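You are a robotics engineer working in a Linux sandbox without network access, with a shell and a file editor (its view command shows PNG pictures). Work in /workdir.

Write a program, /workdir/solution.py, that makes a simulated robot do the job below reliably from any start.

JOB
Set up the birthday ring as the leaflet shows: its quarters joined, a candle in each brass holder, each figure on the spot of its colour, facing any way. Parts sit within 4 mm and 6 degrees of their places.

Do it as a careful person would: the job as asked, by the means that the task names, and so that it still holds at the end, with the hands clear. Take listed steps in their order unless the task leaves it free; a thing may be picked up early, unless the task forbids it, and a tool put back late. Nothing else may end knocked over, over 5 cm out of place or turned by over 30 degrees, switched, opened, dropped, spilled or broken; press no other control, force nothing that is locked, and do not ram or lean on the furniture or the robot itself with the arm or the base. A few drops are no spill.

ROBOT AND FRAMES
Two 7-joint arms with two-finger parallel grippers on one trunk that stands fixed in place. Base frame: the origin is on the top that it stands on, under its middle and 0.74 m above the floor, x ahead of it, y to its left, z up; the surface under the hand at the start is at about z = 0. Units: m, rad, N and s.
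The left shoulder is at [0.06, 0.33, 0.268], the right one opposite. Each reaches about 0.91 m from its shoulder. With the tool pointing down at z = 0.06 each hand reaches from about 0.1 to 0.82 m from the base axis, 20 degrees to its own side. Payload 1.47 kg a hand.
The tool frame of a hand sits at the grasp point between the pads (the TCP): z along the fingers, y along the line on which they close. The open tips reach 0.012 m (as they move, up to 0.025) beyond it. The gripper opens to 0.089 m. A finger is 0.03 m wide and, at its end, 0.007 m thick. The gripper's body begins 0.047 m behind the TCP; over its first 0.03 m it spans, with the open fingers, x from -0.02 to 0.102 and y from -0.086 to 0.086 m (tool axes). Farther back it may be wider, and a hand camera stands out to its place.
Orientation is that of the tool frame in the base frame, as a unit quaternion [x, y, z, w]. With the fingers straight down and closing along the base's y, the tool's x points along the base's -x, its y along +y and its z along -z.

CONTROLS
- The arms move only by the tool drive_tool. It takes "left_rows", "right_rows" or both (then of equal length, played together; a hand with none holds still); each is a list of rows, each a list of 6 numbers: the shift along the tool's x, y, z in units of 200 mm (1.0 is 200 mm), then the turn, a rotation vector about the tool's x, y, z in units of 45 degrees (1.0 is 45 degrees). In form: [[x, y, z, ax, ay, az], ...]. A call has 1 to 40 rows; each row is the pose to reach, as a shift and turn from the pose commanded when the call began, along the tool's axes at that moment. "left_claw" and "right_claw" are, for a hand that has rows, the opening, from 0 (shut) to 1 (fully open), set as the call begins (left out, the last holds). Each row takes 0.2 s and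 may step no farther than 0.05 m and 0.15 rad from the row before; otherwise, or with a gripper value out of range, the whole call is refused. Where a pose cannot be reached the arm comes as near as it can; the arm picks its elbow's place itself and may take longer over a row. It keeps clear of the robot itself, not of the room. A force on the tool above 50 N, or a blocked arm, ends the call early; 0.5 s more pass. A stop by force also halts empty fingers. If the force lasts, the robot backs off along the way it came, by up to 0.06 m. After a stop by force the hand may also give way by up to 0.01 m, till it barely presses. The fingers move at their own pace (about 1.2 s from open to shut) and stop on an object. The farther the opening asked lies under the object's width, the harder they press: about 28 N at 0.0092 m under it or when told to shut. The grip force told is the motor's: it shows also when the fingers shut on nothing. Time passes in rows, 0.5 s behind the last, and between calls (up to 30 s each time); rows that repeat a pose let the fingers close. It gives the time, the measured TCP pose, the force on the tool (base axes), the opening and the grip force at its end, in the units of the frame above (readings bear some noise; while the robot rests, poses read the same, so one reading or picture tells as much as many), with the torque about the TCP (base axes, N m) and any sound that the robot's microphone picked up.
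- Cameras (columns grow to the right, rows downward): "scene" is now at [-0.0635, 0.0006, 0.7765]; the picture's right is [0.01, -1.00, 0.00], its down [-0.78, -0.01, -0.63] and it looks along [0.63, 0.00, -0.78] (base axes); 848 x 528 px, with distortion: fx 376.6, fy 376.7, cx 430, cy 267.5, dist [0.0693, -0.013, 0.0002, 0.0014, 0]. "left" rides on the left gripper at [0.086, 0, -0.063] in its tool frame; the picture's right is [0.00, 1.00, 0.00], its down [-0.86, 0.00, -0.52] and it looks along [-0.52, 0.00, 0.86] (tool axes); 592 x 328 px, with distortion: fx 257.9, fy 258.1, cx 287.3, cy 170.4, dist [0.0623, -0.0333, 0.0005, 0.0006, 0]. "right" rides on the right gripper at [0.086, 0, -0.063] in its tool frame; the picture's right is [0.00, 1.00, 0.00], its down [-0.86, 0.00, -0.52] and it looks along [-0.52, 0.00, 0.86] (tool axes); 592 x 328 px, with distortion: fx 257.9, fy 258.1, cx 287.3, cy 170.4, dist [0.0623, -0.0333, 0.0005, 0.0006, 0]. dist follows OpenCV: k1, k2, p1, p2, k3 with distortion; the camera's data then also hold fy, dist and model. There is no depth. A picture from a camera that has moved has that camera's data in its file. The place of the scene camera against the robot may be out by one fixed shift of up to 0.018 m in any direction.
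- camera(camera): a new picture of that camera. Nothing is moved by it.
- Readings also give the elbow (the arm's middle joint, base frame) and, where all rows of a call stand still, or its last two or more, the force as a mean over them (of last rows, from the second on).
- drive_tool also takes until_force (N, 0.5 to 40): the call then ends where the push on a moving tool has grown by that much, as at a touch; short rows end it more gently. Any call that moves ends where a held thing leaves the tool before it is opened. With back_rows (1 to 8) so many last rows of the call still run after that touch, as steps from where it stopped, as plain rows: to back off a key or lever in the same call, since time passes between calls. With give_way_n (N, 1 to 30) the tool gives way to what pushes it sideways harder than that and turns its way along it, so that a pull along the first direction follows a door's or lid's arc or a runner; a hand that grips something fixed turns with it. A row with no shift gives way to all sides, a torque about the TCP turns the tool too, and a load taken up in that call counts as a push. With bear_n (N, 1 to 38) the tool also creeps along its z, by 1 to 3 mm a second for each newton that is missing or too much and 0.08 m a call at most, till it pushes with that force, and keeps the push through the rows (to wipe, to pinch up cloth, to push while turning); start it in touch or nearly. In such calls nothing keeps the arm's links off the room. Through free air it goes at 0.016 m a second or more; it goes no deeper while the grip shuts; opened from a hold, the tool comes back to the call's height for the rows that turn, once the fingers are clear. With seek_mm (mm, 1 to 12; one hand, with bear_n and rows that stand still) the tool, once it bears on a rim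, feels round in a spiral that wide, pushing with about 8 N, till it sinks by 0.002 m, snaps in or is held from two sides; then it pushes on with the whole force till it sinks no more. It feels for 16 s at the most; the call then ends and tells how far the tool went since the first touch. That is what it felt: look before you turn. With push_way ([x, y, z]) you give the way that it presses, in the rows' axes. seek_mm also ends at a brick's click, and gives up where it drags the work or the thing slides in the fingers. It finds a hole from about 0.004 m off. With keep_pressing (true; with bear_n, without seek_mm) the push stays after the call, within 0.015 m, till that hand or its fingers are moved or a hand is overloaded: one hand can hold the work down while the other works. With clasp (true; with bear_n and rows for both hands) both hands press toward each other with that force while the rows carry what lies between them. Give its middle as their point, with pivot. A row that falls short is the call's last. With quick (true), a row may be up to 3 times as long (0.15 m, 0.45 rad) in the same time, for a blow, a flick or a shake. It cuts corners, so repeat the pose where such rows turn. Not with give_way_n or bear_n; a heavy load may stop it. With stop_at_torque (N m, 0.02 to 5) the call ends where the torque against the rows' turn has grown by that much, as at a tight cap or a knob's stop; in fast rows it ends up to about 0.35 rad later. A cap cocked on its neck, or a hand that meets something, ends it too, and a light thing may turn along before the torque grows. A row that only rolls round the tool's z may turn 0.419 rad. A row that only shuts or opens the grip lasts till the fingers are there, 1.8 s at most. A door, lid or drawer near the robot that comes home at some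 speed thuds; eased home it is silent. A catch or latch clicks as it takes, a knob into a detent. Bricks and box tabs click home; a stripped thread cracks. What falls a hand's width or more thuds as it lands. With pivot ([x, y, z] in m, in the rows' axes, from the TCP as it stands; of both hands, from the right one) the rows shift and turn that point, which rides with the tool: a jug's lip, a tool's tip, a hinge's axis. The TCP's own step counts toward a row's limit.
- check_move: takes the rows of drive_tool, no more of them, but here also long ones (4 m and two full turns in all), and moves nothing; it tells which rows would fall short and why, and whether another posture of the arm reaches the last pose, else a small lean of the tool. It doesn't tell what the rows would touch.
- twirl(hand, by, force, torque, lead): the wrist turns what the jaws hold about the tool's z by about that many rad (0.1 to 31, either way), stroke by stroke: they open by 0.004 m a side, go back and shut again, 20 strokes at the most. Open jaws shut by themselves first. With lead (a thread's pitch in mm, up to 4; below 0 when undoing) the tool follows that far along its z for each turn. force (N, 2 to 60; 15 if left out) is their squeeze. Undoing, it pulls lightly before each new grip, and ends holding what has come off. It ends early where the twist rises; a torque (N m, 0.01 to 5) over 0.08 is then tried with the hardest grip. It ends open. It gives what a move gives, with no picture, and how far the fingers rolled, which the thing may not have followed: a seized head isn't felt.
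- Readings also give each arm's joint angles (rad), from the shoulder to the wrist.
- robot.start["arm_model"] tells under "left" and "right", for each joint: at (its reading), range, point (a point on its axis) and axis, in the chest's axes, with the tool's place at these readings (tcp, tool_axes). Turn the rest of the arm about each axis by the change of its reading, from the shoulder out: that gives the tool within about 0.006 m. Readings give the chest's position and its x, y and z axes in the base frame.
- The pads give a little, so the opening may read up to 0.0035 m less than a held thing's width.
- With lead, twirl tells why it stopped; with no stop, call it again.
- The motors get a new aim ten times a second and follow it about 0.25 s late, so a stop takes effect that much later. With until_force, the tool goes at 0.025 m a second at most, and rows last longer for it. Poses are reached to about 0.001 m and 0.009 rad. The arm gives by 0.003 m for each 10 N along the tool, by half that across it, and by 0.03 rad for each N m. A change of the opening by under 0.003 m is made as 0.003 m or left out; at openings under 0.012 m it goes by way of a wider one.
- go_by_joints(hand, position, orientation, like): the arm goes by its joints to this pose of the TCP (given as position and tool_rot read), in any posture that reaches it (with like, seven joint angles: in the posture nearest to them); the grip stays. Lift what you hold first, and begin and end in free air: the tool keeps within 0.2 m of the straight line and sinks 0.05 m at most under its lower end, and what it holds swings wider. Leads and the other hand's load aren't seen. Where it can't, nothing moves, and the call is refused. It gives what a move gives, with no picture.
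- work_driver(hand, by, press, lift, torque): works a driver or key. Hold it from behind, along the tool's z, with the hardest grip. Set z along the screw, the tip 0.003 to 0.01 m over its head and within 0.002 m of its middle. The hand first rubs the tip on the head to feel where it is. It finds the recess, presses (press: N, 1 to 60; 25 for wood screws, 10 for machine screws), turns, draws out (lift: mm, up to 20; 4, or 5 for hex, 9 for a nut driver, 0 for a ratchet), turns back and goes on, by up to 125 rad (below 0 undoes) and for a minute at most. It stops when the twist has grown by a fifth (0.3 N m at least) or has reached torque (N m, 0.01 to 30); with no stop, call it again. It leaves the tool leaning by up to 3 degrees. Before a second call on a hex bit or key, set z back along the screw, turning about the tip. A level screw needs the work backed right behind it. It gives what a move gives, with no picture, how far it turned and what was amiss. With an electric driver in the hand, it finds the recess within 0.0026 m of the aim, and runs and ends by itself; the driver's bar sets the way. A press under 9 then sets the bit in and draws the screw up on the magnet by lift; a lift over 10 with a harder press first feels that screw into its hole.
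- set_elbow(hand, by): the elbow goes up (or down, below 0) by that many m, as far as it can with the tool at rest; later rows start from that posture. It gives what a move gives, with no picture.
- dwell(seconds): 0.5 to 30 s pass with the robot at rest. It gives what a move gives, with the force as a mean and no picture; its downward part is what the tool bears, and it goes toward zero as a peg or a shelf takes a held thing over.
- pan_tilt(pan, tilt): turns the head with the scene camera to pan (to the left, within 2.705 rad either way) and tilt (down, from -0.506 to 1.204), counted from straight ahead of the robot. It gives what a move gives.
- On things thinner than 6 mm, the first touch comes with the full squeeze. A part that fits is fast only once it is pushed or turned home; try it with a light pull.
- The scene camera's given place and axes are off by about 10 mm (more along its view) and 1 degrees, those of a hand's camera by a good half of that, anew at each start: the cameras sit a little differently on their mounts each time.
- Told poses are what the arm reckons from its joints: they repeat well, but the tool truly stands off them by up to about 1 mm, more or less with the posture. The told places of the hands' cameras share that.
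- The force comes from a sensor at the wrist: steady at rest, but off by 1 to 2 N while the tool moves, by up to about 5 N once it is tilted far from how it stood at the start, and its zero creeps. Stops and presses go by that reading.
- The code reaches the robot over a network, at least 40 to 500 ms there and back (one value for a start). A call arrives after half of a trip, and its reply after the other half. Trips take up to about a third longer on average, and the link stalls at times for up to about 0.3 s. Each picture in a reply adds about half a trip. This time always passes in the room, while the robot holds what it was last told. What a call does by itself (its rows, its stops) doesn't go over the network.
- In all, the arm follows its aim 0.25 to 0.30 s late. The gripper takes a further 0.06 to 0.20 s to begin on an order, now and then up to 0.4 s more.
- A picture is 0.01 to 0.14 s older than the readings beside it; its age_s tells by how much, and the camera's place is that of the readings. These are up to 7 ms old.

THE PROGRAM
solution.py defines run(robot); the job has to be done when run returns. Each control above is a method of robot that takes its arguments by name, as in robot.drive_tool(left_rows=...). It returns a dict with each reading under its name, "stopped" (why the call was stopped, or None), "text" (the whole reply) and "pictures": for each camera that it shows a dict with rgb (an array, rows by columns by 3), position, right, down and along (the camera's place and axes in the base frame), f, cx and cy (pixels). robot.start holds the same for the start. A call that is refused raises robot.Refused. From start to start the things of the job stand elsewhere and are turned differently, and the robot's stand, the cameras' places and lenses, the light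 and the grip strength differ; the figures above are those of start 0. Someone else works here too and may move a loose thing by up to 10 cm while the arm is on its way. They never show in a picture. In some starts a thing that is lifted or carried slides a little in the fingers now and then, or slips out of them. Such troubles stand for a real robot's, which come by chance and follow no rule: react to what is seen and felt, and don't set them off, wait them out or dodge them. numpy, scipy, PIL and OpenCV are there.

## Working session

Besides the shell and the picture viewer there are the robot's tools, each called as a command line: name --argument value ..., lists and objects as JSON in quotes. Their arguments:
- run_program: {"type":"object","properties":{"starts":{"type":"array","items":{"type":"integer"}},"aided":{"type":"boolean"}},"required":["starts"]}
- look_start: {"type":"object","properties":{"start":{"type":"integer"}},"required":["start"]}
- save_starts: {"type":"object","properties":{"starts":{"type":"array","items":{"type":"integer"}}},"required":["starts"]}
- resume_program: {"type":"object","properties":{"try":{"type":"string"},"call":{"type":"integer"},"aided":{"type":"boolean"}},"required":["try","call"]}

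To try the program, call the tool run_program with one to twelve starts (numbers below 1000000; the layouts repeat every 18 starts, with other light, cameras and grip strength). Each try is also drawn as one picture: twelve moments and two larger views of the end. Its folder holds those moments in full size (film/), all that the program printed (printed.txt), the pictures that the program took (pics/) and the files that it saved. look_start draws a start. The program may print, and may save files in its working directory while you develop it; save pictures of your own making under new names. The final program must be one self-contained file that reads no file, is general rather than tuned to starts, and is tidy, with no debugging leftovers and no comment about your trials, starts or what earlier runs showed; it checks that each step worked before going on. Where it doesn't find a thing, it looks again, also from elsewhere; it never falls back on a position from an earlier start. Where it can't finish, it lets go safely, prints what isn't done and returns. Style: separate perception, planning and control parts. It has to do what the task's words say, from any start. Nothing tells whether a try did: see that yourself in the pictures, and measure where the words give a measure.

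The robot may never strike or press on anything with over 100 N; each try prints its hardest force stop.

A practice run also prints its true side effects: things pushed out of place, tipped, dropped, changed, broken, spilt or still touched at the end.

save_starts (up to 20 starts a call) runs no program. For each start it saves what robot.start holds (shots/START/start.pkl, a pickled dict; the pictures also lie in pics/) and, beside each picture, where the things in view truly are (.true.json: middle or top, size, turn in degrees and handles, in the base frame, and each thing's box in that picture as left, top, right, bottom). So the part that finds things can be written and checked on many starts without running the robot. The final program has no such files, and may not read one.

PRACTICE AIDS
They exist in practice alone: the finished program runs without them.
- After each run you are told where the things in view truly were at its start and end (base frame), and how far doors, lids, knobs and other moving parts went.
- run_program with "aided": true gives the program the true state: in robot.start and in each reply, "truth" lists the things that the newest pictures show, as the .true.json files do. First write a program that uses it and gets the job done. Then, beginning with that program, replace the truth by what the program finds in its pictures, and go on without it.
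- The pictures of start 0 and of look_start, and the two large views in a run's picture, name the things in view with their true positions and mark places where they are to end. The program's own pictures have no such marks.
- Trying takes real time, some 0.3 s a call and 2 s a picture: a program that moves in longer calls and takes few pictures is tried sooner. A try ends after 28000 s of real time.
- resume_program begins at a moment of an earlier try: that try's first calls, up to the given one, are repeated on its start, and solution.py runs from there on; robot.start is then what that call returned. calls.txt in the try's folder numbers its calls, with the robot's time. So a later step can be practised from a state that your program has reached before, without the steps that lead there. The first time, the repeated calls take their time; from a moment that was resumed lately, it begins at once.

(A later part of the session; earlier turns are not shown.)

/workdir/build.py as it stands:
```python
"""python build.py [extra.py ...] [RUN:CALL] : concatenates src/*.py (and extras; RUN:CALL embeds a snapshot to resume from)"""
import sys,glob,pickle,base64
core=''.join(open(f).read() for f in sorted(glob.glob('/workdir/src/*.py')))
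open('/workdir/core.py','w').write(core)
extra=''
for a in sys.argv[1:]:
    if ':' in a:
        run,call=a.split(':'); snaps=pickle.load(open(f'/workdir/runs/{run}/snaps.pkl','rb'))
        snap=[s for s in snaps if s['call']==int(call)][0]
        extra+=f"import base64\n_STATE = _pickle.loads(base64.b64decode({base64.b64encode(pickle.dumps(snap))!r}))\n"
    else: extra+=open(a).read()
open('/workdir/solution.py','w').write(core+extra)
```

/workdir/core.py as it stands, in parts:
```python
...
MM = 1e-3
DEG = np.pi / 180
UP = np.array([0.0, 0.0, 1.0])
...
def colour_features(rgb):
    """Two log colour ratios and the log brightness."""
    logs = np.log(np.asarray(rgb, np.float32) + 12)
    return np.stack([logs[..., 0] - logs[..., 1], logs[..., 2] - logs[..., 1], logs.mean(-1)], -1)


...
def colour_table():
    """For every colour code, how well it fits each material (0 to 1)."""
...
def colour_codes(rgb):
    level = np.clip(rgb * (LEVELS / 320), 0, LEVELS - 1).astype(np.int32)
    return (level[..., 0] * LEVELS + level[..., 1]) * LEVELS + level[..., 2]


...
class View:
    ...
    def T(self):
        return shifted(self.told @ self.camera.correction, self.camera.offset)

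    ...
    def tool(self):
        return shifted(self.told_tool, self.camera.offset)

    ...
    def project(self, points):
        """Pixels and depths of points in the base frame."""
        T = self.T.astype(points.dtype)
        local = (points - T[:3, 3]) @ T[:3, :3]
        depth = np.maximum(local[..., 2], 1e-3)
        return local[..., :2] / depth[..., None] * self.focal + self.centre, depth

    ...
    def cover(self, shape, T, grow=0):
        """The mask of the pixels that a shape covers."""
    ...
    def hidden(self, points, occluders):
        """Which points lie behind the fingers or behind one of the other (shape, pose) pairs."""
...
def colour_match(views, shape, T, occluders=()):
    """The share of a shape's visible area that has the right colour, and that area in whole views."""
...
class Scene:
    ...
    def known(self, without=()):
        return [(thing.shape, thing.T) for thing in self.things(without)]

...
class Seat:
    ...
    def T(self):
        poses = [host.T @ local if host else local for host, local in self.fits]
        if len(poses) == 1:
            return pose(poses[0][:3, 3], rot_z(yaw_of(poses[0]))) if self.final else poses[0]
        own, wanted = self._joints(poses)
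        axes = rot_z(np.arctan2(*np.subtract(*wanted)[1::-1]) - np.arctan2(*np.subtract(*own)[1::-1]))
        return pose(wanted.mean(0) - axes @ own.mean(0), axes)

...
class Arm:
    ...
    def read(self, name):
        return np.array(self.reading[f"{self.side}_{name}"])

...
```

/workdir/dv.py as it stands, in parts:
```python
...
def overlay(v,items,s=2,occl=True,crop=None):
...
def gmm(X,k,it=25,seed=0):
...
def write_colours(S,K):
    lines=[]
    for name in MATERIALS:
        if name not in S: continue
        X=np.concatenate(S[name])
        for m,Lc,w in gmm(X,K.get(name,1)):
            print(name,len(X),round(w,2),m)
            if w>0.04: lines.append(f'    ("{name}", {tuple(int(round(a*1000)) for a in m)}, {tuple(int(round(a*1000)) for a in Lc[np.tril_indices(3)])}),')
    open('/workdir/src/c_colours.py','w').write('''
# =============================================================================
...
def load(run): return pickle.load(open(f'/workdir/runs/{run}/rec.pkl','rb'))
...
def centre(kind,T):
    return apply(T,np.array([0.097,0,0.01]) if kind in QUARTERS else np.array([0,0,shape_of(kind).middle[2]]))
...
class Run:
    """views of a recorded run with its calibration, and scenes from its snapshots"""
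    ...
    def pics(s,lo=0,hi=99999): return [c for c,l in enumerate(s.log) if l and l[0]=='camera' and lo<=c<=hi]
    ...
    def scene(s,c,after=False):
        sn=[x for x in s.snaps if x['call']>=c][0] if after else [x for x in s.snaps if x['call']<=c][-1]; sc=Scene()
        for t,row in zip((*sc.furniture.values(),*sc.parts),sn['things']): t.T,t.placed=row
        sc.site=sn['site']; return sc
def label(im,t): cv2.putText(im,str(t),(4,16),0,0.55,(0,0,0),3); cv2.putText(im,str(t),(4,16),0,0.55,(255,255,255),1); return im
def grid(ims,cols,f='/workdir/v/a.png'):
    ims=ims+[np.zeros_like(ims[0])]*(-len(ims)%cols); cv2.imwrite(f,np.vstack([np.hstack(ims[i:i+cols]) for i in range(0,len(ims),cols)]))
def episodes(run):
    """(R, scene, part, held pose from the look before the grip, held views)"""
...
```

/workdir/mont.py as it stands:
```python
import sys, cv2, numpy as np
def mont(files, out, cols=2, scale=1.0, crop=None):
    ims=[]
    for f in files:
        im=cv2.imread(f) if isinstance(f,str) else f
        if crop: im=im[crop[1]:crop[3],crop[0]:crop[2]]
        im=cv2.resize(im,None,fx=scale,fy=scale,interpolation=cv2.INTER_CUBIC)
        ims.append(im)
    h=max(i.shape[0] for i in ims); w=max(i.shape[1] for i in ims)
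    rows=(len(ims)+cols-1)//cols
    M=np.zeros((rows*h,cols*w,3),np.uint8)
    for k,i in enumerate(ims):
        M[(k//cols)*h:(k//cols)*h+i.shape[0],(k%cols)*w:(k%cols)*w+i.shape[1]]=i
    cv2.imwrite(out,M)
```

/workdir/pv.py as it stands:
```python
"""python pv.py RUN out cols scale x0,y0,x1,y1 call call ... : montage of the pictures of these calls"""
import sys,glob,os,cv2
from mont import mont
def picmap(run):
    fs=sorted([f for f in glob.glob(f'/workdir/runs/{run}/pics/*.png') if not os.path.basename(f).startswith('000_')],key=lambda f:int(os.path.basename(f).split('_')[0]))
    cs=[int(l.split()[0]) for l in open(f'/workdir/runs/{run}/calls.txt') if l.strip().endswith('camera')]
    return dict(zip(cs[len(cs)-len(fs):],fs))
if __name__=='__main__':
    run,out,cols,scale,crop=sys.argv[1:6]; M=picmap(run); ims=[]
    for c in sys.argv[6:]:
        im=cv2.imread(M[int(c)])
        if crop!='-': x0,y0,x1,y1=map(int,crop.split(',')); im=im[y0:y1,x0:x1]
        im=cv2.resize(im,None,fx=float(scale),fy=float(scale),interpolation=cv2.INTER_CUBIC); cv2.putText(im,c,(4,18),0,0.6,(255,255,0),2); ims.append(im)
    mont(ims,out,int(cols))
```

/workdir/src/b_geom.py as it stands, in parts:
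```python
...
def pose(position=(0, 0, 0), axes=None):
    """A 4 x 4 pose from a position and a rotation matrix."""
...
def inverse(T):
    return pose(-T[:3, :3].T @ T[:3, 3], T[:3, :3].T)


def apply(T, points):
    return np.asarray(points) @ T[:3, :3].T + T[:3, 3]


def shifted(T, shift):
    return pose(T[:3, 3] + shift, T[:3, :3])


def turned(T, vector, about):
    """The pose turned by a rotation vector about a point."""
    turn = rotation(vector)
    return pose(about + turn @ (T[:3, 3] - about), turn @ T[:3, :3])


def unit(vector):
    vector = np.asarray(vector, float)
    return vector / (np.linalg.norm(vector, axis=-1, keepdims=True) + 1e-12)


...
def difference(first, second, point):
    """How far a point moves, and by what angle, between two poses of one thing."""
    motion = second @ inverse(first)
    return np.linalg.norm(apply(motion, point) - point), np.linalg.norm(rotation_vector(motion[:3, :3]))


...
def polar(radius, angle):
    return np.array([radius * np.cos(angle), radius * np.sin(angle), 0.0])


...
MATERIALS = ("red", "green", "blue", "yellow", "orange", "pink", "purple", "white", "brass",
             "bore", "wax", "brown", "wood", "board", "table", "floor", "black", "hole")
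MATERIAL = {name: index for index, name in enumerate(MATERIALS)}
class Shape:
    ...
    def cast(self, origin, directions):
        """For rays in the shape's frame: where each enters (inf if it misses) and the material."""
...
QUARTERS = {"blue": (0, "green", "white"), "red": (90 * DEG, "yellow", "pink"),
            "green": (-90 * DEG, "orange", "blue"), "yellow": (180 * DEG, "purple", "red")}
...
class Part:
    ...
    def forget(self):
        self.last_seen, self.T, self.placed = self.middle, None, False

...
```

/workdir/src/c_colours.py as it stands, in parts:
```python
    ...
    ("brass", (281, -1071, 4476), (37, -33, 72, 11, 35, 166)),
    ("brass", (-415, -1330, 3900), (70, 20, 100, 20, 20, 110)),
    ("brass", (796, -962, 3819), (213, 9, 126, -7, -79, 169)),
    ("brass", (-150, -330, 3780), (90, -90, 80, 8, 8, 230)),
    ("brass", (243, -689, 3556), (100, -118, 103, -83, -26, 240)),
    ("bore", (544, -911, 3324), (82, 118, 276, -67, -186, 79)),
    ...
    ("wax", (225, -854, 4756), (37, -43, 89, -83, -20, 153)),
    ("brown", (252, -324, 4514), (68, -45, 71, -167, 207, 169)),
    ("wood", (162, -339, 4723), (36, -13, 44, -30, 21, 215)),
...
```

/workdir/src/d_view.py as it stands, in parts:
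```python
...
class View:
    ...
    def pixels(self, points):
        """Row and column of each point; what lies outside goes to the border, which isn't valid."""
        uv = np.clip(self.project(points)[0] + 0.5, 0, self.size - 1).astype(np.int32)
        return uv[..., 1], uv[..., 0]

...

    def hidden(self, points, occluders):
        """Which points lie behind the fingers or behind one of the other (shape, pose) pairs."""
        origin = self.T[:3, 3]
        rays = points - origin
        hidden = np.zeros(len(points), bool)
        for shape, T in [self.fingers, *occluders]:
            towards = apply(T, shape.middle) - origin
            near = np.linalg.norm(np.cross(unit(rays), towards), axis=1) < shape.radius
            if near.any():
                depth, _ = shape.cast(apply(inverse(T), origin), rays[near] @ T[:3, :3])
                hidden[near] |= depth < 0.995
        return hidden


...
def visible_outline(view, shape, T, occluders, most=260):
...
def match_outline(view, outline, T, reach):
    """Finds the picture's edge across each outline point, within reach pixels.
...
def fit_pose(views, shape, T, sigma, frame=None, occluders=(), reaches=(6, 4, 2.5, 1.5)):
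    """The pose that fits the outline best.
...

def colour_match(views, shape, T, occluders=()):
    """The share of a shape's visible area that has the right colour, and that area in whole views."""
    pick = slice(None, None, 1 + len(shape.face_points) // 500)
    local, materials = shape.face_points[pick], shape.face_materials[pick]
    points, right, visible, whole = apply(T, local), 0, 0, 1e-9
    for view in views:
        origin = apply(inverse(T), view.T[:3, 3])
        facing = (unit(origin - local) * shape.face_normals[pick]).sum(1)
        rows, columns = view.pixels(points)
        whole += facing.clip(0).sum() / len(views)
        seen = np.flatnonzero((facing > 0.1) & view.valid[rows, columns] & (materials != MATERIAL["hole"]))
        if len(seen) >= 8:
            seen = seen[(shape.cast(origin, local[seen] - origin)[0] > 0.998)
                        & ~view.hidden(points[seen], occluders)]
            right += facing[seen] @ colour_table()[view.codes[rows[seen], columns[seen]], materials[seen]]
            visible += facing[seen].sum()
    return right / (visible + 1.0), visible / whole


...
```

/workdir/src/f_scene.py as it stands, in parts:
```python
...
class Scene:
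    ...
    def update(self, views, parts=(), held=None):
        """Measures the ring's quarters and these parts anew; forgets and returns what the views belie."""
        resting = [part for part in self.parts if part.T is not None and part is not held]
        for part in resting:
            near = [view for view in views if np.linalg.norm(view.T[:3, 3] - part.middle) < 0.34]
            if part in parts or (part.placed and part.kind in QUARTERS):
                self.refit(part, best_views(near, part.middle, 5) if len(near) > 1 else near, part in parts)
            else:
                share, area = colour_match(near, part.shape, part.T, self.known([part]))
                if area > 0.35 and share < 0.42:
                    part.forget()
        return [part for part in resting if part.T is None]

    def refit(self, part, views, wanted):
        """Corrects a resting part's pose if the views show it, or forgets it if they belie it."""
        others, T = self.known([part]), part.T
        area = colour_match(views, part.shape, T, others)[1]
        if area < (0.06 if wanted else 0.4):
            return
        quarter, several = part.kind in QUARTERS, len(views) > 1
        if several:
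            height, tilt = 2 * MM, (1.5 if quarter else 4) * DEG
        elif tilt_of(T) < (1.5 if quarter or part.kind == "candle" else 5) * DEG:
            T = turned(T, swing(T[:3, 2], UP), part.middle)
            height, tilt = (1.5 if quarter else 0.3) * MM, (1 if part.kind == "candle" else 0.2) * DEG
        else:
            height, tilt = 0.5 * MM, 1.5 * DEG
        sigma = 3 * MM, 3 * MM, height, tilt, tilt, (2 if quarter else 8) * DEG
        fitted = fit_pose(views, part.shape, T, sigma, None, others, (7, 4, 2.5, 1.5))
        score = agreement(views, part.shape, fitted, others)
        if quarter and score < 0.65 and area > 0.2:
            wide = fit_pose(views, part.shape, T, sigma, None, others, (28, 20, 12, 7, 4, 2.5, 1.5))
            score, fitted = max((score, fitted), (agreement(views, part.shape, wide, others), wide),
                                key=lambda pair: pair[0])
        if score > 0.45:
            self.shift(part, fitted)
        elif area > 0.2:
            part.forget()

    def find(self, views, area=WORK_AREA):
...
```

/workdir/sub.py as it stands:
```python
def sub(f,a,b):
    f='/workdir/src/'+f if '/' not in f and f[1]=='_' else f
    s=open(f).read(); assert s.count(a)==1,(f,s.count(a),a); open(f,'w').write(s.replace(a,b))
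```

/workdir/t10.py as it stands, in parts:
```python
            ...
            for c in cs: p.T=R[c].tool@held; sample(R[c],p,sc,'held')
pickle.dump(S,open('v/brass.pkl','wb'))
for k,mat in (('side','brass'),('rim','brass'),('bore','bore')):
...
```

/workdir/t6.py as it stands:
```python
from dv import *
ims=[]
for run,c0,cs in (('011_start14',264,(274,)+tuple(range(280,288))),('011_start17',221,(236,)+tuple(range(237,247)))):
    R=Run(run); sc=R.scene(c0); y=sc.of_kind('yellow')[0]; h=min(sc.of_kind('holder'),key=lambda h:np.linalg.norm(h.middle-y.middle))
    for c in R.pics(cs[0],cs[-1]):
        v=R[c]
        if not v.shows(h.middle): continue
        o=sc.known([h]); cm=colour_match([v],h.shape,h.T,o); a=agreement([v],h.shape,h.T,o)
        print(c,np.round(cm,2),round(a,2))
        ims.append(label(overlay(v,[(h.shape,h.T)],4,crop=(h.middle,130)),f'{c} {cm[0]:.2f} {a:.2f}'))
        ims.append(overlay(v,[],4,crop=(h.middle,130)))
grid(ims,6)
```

```bash
cd /workdir && cat > t11.py <<'E'
from dv import *
import re
S=pickle.load(open('v/brass.pkl','rb'))
def row(name,m,L): return f'    ("{name}", {tuple(int(round(a*1000)) for a in m)}, {tuple(int(round(a*1000)) for a in L[np.tril_indices(3)])}),\n'
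new=''
for tags,k in ((('yellow',),2),(('red',),1),(('green',),1),(('blue',),1)):
    X=colour_features(np.concatenate([f for t,f in S['side'] if t in tags]))
    for m,L,w in gmm(X,k): print(tags,w); new+=row('brass',m,L)
print(new)
s=open('src/c_colours.py').read()
old='''    ("brass", (-415, -1330, 3900), (70, 20, 100, 20, 20, 110)),
    ("brass", (796, -962, 3819), (213, 9, 126, -7, -79, 169)),
    ("brass", (-150, -330, 3780), (90, -90, 80, 8, 8, 230)),
'''
assert old in s
open('src/c_colours.py','w').write(s.replace(old,new+'    ("brass", (-150, -330, 3780), (90, -90, 80, 8, 8, 230)),\n'))
E
python t11.py; python build.py; python - <<'E'
from dv import *
S=pickle.load(open('v/brass.pkl','rb'))
for k,mat in (('side','brass'),('rim','brass'),('bore','bore')):
    print(k,[(tag,round(float(colour_table()[colour_codes(np.concatenate([f for t,f in S[k] if t==tag])),MATERIAL[mat]].mean()),2)) for tag in ('survey','lying','red','green','blue','yellow','held')])
E
python t6.py
```

```text
('yellow',) 0.9573886705998076
('yellow',) 0.042611329400192424
('red',) 1.0
('green',) 1.0
('blue',) 1.0
    ("brass", (354, -1817, 4113), (45, -185, 157, -97, 45, 98)),
    ("brass", (864, -111, 4459), (60, -7, 31, 55, -9, 210)),
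    ("brass", (1029, -920, 3903), (235, -3, 201, -189, 51, 109)),
    ("brass", (-438, -1230, 3926), (116, -10, 214, 55, 68, 134)),
    ("brass", (-261, -148, 3991), (114, -139, 169, 97, 91, 143)),

side [('survey', 0.85), ('lying', 0.83), ('red', 0.91), ('green', 0.99), ('blue', 0.85), ('yellow', 0.93), ('held', 0.88)]
rim [('survey', 0.95), ('lying', 0.95), ('red', 0.84), ('green', 0.94), ('blue', 0.91), ('yellow', 0.8), ('held', 0.9)]
bore [('survey', 0.71), ('lying', 0.28), ('red', 0.69), ('green', 0.75), ('blue', 0.74), ('yellow', 0.73), ('held', 0.84)]
274 [0.79 0.68] 0.76
279 [0.82 0.75] 0.82
281 [0.71 0.85] 0.64
283 [0.79 0.84] 0.72
285 [0.84 0.85] 0.64
287 [0.82 0.84] 0.6
236 [0.85 0.76] 0.81
238 [0.66 0.85] 0.61
240 [0.74 0.85] 0.67
243 [0.75 0.85] 0.59
246 [0.77 0.85] 0.54
```

```bash
cd /workdir && sed -i '/(864, -111, 4459)/d' src/c_colours.py && python build.py && cat > t12.py <<'E'
from dv import *
from collections import defaultdict
S=defaultdict(list); rng=np.random.default_rng(0)
def sample(v,p,sc,tag):
    o=sc.known([p]); sh=p.shape; T=p.T
    if np.linalg.norm(v.T[:3,3]-p.middle)>0.3 or colour_match([v],sh,p.T,o)[1]<0.25: return
    m=v.cover(sh,T,1)&v.valid; r,c=np.nonzero(m)
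    d=np.c_[(c-v.centre[0])/v.focal[0],(r-v.centre[1])/v.focal[1],np.ones(len(r))]@v.T[:3,:3].T
    z,ma=sh.cast(apply(inverse(T),v.T[:3,3]),d@T[:3,:3]); ok=np.isfinite(z); P=v.T[:3,3]+d*np.where(ok,z,1)[:,None]; ok&=~v.hidden(P,o)
    for k in np.unique(ma[ok]):
        sel=ok&(ma==k); M=np.zeros(m.shape,np.uint8); M[r[sel],c[sel]]=1; M=cv2.erode(M,np.ones((5,5),np.uint8))>0; f=v.rgb[M]
        if len(f)>6: S[MATERIALS[k],tag].append(f[rng.integers(len(f),size=40)])
for run in sys.argv[1:]:
    R=Run(run)
    for a,b in zip(R.snaps,R.snaps[1:]+[dict(call=99999)]):
        sc=R.scene(a['call']); cs=R.pics(a['call'],b['call'])
        for p in sc.parts[4:]:
            if p.placed and p.kind!='holder':
                for c in cs[::1+len(cs)//12]: sample(R[c],p,sc,'ring')
    for R,sc,p,held,cs in episodes(run):
        if p.kind!='holder':
            for c in cs[:2]: p.T=R[c].tool@held; sample(R[c],p,sc,'held')
pickle.dump(dict(S),open('v/cols.pkl','wb'))
for (m,tag),X in sorted(S.items()):
    X=np.concatenate(X); print(m,tag,len(X),round(colour_table()[colour_codes(X),MATERIAL[m]].mean(),2),colour_features(X).mean(0).round(2),colour_features(X).std(0).round(2))
E
python t12.py 011_start14 011_start17
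```

```text
black held 160 0.92 [-0.02 -0.02  3.61] [0.03 0.03 0.29]
black ring 800 0.97 [-0.03 -0.01  4.25] [0.03 0.02 0.13]
blue held 600 0.98 [-0.4   0.38  4.51] [0.07 0.09 0.21]
blue ring 2640 0.95 [-0.29  0.31  4.26] [0.14 0.16 0.19]
brown held 240 0.31 [ 0.24 -0.31  3.73] [0.04 0.06 0.19]
brown ring 720 0.88 [ 0.26 -0.35  4.26] [0.03 0.06 0.33]
green held 520 0.79 [-0.48 -0.49  4.18] [0.12 0.1  0.35]
green ring 1920 0.98 [-0.61 -0.59  4.36] [0.12 0.04 0.19]
hole held 680 0.0 [-0.04 -0.31  3.84] [0.58 0.58 0.44]
orange held 280 0.61 [ 0.42 -0.63  4.37] [0.31 0.2  0.47]
orange ring 1080 0.97 [ 0.54 -0.8   4.61] [0.05 0.12 0.22]
pink held 240 0.88 [0.45 0.15 4.76] [0.06 0.03 0.39]
pink ring 1080 0.99 [0.5  0.16 5.06] [0.06 0.03 0.19]
purple held 240 1.0 [0.33 0.52 4.51] [0.05 0.08 0.33]
purple ring 1480 1.0 [0.38 0.54 4.47] [0.03 0.07 0.08]
red held 880 0.97 [ 0.78 -0.12  4.25] [0.11 0.05 0.4 ]
red ring 2600 0.99 [ 0.88 -0.16  4.35] [0.08 0.06 0.17]
wax held 720 0.34 [ 0.23 -0.92  4.18] [0.03 0.09 0.39]
wax ring 1120 0.67 [ 0.21 -0.97  4.69] [0.03 0.08 0.21]
white held 480 0.76 [-0.02 -0.07  4.96] [0.02 0.04 0.46]
white ring 3040 0.97 [-0.02 -0.07  5.23] [0.03 0.03 0.23]
wood held 1120 0.73 [ 0.17 -0.36  4.52] [0.16 0.07 0.24]
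wood ring 8760 0.87 [ 0.17 -0.34  4.73] [0.04 0.06 0.17]
yellow held 640 0.59 [ 0.17 -0.9   4.45] [0.04 0.17 0.56]
yellow ring 2840 0.92 [ 0.18 -1.06  4.76] [0.04 0.18 0.27]
```

```bash
cd /workdir && python - <<'E'
from sub import sub
sub('c_colours.py','''    ("brown",''','''    ("wax", (222, -940, 4350), (28, -10, 75, -30, -60, 340)),
    ("brown",''')
s=open('src/d_view.py').read()
a=s.index('def colour_match('); 
s=s[:a]+'''def colour_match(views, shape, T, occluders=(), absent=False):
    """The share of a shape's visible area that has the right colour, and that area in whole views.

    With absent, the right colour is that of what lies behind the shape.
    """
    pick = slice(None, None, 1 + len(shape.face_points) // 500)
    local, materials = shape.face_points[pick], shape.face_materials[pick]
    points, right, visible, whole = apply(T, local), 0, 0, 1e-9
    for view in views:
        origin = apply(inverse(T), view.T[:3, 3])
        facing = (unit(origin - local) * shape.face_normals[pick]).sum(1)
        rows, columns = view.pixels(points)
        whole += facing.clip(0).sum() / len(views)
        seen = np.flatnonzero((facing > 0.1) & view.valid[rows, columns] & (materials != MATERIAL["hole"]))
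        if len(seen) >= 8:
            seen = seen[(shape.cast(origin, local[seen] - origin)[0] > 0.998)
                        & ~view.hidden(points[seen], occluders)]
            wanted = view.cast(points[seen], occluders)[1] if absent else materials[seen]
            right += facing[seen] @ colour_table()[view.codes[rows[seen], columns[seen]], wanted]
            visible += facing[seen].sum()
    return right / (visible + 1.0), visible / whole


def edge_match(views, shape, T, occluders):
    """The share of a shape's visible outline that has an edge in the pictures."""
    found, length = 0, 3.0
    for view in views:
        outline = visible_outline(view, shape, T, occluders)
        if len(outline.points):
            _, _, miss, sureness = match_outline(view, outline, T, 3)
            found += (sureness / (1 + (miss / 1.5) ** 4)).sum()
            length += len(miss)
    return found / length


def agreement(views, shape, T, occluders=()):
    """How well the pictures bear out a pose, from 0 to 1: by its colours and by its edges."""
    return np.sqrt(colour_match(views, shape, T, occluders)[0] * edge_match(views, shape, T, occluders))


def absence(views, shape, T, occluders):
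    """By how much the colours at a shape's place fit what lies behind it better than the shape."""
    return colour_match(views, shape, T, occluders, True)[0] - colour_match(views, shape, T, occluders)[0]


def fit_held(view, shape, held, slack, occluders):
    """A held part's pose in the tool frame, or None.

    One picture hardly tells a shift along its line of sight, so the part is taken
    to have sunk or turned in the fingers only where it clearly is not as expected;
    slack tells how far it may have sunk.
    """
    closing = view.tool[:3, 1]
    level = unit(np.cross(closing, UP))
    pinch = pose(apply(view.tool, (0, 0, 0.018)), np.c_[level, closing, np.cross(level, closing)])
    expected = view.tool @ held

    def fit(start, aside, sink, turn):
        T = fit_pose([view], shape, start, (aside, 0.5 * MM, sink, 0.7 * DEG, turn, 1 * DEG),
                     pinch, occluders, (8, 5, 3, 2, 1.5))
        return agreement([view], shape, T, occluders), T, *difference(expected, T, pinch[:3, 3])

    score, T, shift, _ = fit(expected, 1.2 * MM, 0.1 * MM, 0.6 * DEG)
    if slack:
        score -= 0.06 * max(0, shift / MM - 1.5)
    if slack and score < 0.72:
        for share, degrees in itertools.product((0, 0.3, 0.6, 1), (0, -9, 9, -22, 22)):
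            start = shifted(turned(expected, closing * degrees * DEG, pinch[:3, 3]), -share * slack * UP)
            other_score, other, shift, turn = fit(start, 0.1 * MM, slack / 4, 4 * DEG if degrees else 0.6 * DEG)
            other_score -= 0.03 + 0.002 * shift / MM + 0.003 * turn / DEG + 0.03 * bool(degrees)
            if other_score > score:
                score, T = other_score, other
    return inverse(view.tool) @ T if score > 0.42 else None
'''
old=s[s.index('    def hidden(self'):s.index('# =====',s.index('    def hidden(self'))]
s=s.replace(old,'''    def cast(self, points, things):
        """What the rays to points meet first, of the (shape, pose) pairs: its depth in ray lengths and its material."""
        origin = self.T[:3, 3]
        rays = points - origin
        depths, materials = np.full(len(points), np.inf), np.full(len(points), MATERIAL["table"])
        for shape, T in [self.fingers, *things]:
            towards = apply(T, shape.middle) - origin
            near = np.flatnonzero(np.linalg.norm(np.cross(unit(rays), towards), axis=1) < shape.radius)
            if len(near):
                depth, material = shape.cast(apply(inverse(T), origin), rays[near] @ T[:3, :3])
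                first = depth < depths[near]
                depths[near[first]], materials[near[first]] = depth[first], material[first]
        return depths, materials

    def hidden(self, points, occluders):
        """Which points lie behind the fingers or behind one of the other (shape, pose) pairs."""
        return self.cast(points, occluders)[0] < 0.995


''')
open('src/d_view.py','w').write(s)
sub('f_scene.py','''            else:
                share, area = colour_match(near, part.shape, part.T, self.known([part]))
                if area > 0.35 and share < 0.42:
                    part.forget()
''','''            else:
                sight = near, part.shape, part.T, self.known([part])
                share, area = colour_match(*sight)
                if area > 0.35 and share < 0.42 and absence(*sight) > 0.2:
                    part.forget()
''')
sub('f_scene.py','''        elif area > 0.2:
            part.forget()
''','''        elif area > 0.2 and (not part.placed or absence(views, part.shape, part.T, others) > -0.2):
            part.forget()
''')
E
python build.py; cat > t13.py <<'E'
from dv import *
from collections import defaultdict
cases=[(0,0,0),(2,0,0),(4,0,0),(8,0,0),(0,3,0),(0,-3,0),(0,0,6),(0,0,-15),(4,0,10)]
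E=defaultdict(list)
for run in sys.argv[1:]:
  for R,sc,p,held,cs in episodes(run):
    o=sc.known([p]); v=R[cs[0]]; h0=fit_held(v,p.shape,held,0,o); pin=np.array([0,0,.018])
    line=f'{cs[0]} {p.kind[:6]:6s}'
    if h0 is None: print(line,'NONE'); continue
    d=difference(held,h0,pin); line+=f' {d[0]*1000:.1f} {d[1]/DEG:.1f} {agreement([v],p.shape,v.tool@h0,o):.2f} |'
    if len(cs)<2: print(line); continue
    v=R[cs[1]]; true=v.tool@h0; cl=v.tool[:3,1]; lev=unit(np.cross(cl,UP)); foot=np.zeros(3) if p.kind not in QUARTERS else polar(.11,45*DEG)
    for c in cases:
        exp=shifted(turned(true,cl*c[2]*DEG,apply(v.tool,pin)),(c[0]*UP+c[1]*lev)*MM)
        h=fit_held(v,p.shape,inverse(v.tool)@exp,0.012,o)
        if h is None: line+='    none     '; E[c].append((9,9,9)); continue
        e=(apply(v.tool@h,foot)-apply(true,foot))*1000; r=(e@lev,e[2],difference(true,v.tool@h,pin)[1]/DEG); E[c].append(np.abs(r))
        line+=' %4.1f/%4.1f/%2.0f'%r
    print(line,f'{agreement([v],p.shape,true,o):.2f}')
for c,e in E.items(): e=np.array(e); print(c,'lateral>2:',(e[:,0]>2).mean().round(2),'height>2.5:',(e[:,1]>2.5).mean().round(2),'turn>4:',(e[:,2]>4).mean().round(2))
E
export OMP_NUM_THREADS=1; python t13.py 011_start14 > v/o1.txt & python t13.py 011_start17 | tail -9; wait; cat v/o1.txt
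```

```text
(0, 0, 0) lateral>2: 0.05 height>2.5: 0.18 turn>4: 0.05
(2, 0, 0) lateral>2: 0.0 height>2.5: 0.18 turn>4: 0.0
(4, 0, 0) lateral>2: 0.05 height>2.5: 0.41 turn>4: 0.0
(8, 0, 0) lateral>2: 0.05 height>2.5: 0.23 turn>4: 0.05
(0, 3, 0) lateral>2: 0.27 height>2.5: 0.36 turn>4: 0.0
(0, -3, 0) lateral>2: 0.32 height>2.5: 0.36 turn>4: 0.05
(0, 0, 6) lateral>2: 0.27 height>2.5: 0.27 turn>4: 0.23
(0, 0, -15) lateral>2: 0.32 height>2.5: 0.36 turn>4: 0.27
(4, 0, 10) lateral>2: 0.05 height>2.5: 0.23 turn>4: 0.05
62 blue   1.1 0.4 0.91 | -0.0/ 0.1/ 0 -0.0/ 0.4/ 1 -0.0/ 0.1/ 0 -0.0/ 0.1/ 0 -0.0/ 0.1/ 0 -0.0/ 0.2/ 0 -0.2/ 0.6/ 0 -0.0/ 0.1/ 0 -0.3/ 0.8/ 0 0.90
78 red    0.7 0.8 0.93 | -0.0/-0.6/ 1 -0.1/ 1.6/ 2 -0.2/ 4.0/ 2 -0.1/-0.3/ 1 -0.0/-0.6/ 1 -0.1/-0.6/ 1 -0.2/-1.8/ 1 -0.1/ 0.7/ 1 -0.1/ 1.3/ 1 0.91
96 green  1.0 0.1 0.77 | -0.2/ 0.3/ 0 -0.5/ 0.9/ 1 -0.3/ 1.1/ 2 -0.2/ 0.4/ 0 -0.2/ 0.3/ 0 -0.2/ 0.3/ 0 -0.4/ 0.6/ 1 -0.5/ 0.8/ 1 -0.5/ 0.9/ 1 0.81
112 yellow 0.7 0.3 0.78 |  0.5/-0.6/ 1  0.2/-0.3/ 1  0.2/-0.3/ 1  0.3/-0.4/ 1  0.6/-0.7/ 1  0.2/-0.3/ 0 -0.1/ 0.3/ 1  0.9/-1.2/ 1 -0.2/ 0.4/ 0 0.73
134 holder 0.1 0.6 0.69 |  0.3/ 0.1/ 1  0.5/-0.0/ 1  0.5/-0.1/ 1  0.5/-0.0/ 1  3.1/-3.4/ 0  0.3/ 0.1/ 1  0.3/ 0.0/ 1  1.0/-0.5/ 1  1.0/-1.6/ 0 0.76
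149 holder 0.4 0.9 0.70 |  0.1/ 0.1/ 1  0.2/ 0.0/ 1  0.2/ 0.0/ 1  0.2/-0.0/ 1  3.1/-2.3/ 0 -2.8/ 2.3/ 0  0.4/ 0.1/ 1  0.3/ 0.2/ 1  0.1/ 0.4/ 1 0.71
164 holder 0.7 1.2 0.79 |  0.1/-0.0/ 0 -2.0/ 2.0/ 1  0.1/ 0.0/ 0  0.2/-0.0/ 0  0.1/-0.0/ 0  0.1/ 0.0/ 0 -1.4/-0.0/ 5  0.2/-0.0/ 1  1.0/-1.0/ 1 0.86
179 holder 0.1 0.3 0.76 |
195 holder 0.3 1.0 0.78 |
254 holder 0.6 0.4 0.72 |  0.3/ 0.0/ 1 -0.6/ 2.0/ 2  0.3/-0.0/ 1  0.4/-0.2/ 1  1.3/-2.1/ 1  0.3/-0.0/ 1  0.7/-0.2/ 2  0.9/-0.3/ 2  0.4/ 0.5/ 2 0.81
270 star   0.3 0.1 0.45 |  0.4/ 0.0/ 1  0.2/ 0.2/ 1  0.2/ 0.2/ 1  0.2/ 0.2/ 1  2.8/-3.0/ 0  0.3/ 0.0/ 1  0.3/ 0.2/ 1  0.0/ 0.5/ 1 -0.4/ 0.8/ 1 0.63
460 boat   0.2 0.8 0.64 |  1.2/-2.2/ 0  1.5/-3.2/ 0  2.0/-4.3/ 1  0.9/-7.4/ 5  2.7/-4.4/ 1 -0.6/-0.0/ 1  1.3/-3.2/ 1  6.1/ 4.2/11  1.2/-3.0/ 1 0.61
491 boat   0.5 1.0 0.63 |  1.3/-1.9/ 1  1.8/-2.5/ 1  1.8/-2.5/ 1  1.8/-2.5/ 1  2.7/-3.8/ 1  0.1/-0.0/ 1  1.1/-1.4/ 1  1.2/-1.3/ 1  1.6/-2.3/ 0 0.61
514 tree   0.4 1.3 0.66 |  1.3/-8.6/ 1 -0.2/-7.1/ 1 -0.4/-7.0/ 1 -0.3/-7.1/ 1  2.9/-9.7/ 1 -1.3/-6.5/ 2  0.9/-8.5/ 2  0.9/-8.3/ 1  0.9/-8.5/ 2 0.30
532 lighth 0.3 1.0 0.57 |  0.5/-0.0/ 1  0.5/-0.1/ 1  0.5/-0.1/ 1  0.3/ 0.1/ 1  2.2/-2.9/ 1  0.3/-0.0/ 1  1.0/-1.7/ 1  0.6/-0.1/ 1  1.6/-3.0/ 2 0.76
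547 house  0.3 0.4 0.67 |  0.4/ 0.0/ 0  0.2/ 0.2/ 0  0.2/ 0.1/ 0  0.2/ 0.3/ 1  2.7/-3.1/ 0  0.2/ 0.0/ 0  0.2/ 0.4/ 1  0.0/ 0.6/ 1 -0.3/ 1.0/ 1 0.69
562 four   0.4 1.2 0.82 |  0.7/-0.0/ 1 -1.6/ 2.0/ 0  0.9/ 0.7/ 2  0.8/ 0.9/ 2  0.9/ 0.0/ 1  0.3/ 0.0/ 0  1.1/ 0.7/ 2 11.3/ 1.3/15  0.3/ 1.5/ 2 0.82
577 heart  0.5 0.9 0.75 | -0.3/ 0.0/ 1 -0.5/ 0.2/ 1 -0.4/ 0.1/ 1 -0.5/ 0.2/ 1  1.6/-1.2/ 0 -0.4/ 0.1/ 1 -1.0/ 0.2/ 2 -0.9/ 0.2/ 1 -2.3/ 0.8/ 3 0.74
592 fish   0.6 1.1 0.60 | -0.3/-0.0/ 0  0.1/-0.5/ 0  0.1/-0.5/ 0  0.1/-0.5/ 0  2.6/-3.3/ 1 -0.4/-0.0/ 0 -3.3/ 0.1/ 5 11.1/ 1.4/15  0.4/-0.9/ 0 0.64
607 candle 0.1 0.2 0.79 |  1.6/ 0.0/ 0  0.1/ 2.0/ 0 -1.3/ 4.0/ 0 -0.1/ 2.4/ 0  1.6/-0.0/ 0 -2.8/ 6.0/ 0 -4.6/ 8.1/ 6  2.2/-0.6/ 3 -1.2/ 3.8/ 1 0.77
628 candle 0.1 0.0 0.74 |  1.3/ 0.0/ 0 -0.1/ 2.0/ 0 -1.4/ 4.0/ 0 -0.1/ 2.0/ 0  1.4/-0.0/ 0 -2.8/ 5.9/ 0  1.4/-0.0/ 2  1.5/-0.1/ 2 -1.7/ 4.2/ 1 0.72
643 candle 0.1 0.2 0.80 |  2.0/ 0.0/ 0  0.6/ 2.0/ 0 -0.8/ 4.0/ 0 -0.2/ 3.1/ 0  2.1/-0.0/ 0 -2.8/ 6.8/ 0  2.1/ 0.0/ 2  2.5/-0.5/ 3  1.9/ 0.4/ 3 0.71
(0, 0, 0) lateral>2: 0.0 height>2.5: 0.05 turn>4: 0.0
(2, 0, 0) lateral>2: 0.05 height>2.5: 0.15 turn>4: 0.0
(4, 0, 0) lateral>2: 0.05 height>2.5: 0.35 turn>4: 0.0
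(8, 0, 0) lateral>2: 0.0 height>2.5: 0.2 turn>4: 0.05
(0, 3, 0) lateral>2: 0.5 height>2.5: 0.4 turn>4: 0.0
(0, -3, 0) lateral>2: 0.2 height>2.5: 0.2 turn>4: 0.0
(0, 0, 6) lateral>2: 0.15 height>2.5: 0.15 turn>4: 0.15
(0, 0, -15) lateral>2: 0.25 height>2.5: 0.1 turn>4: 0.15
(4, 0, 10) lateral>2: 0.05 height>2.5: 0.25 turn>4: 0.0
```

```bash
cd /workdir && cat > t8.py <<'E'
from dv import *
ims=[]
for run in sys.argv[2:]:
  for R,sc,p,held,cs in episodes(run):
    if p.kind not in sys.argv[1].split(',') or len(cs)<2: continue
    for c in cs[:2]:
      v=R[c]; T=v.tool@held; im=overlay(v,[(p.shape,T)],4); u=v.project(apply(v.tool,(0,0,0.02)))[0]*4
      ims.append(label(im[int(u[1])-260:int(u[1])+420,int(u[0])-110:int(u[0])+110].copy(),f'{c} {p.kind} {colour_match([v],p.shape,T)[0]:.2f} {edge_match([v],p.shape,T,()):.2f}'))
h=min(i.shape[0] for i in ims); grid([i[:h] for i in ims],8)
E
python t8.py tree,boat,star 011_start14 011_start17
```

```text
(no output)
```

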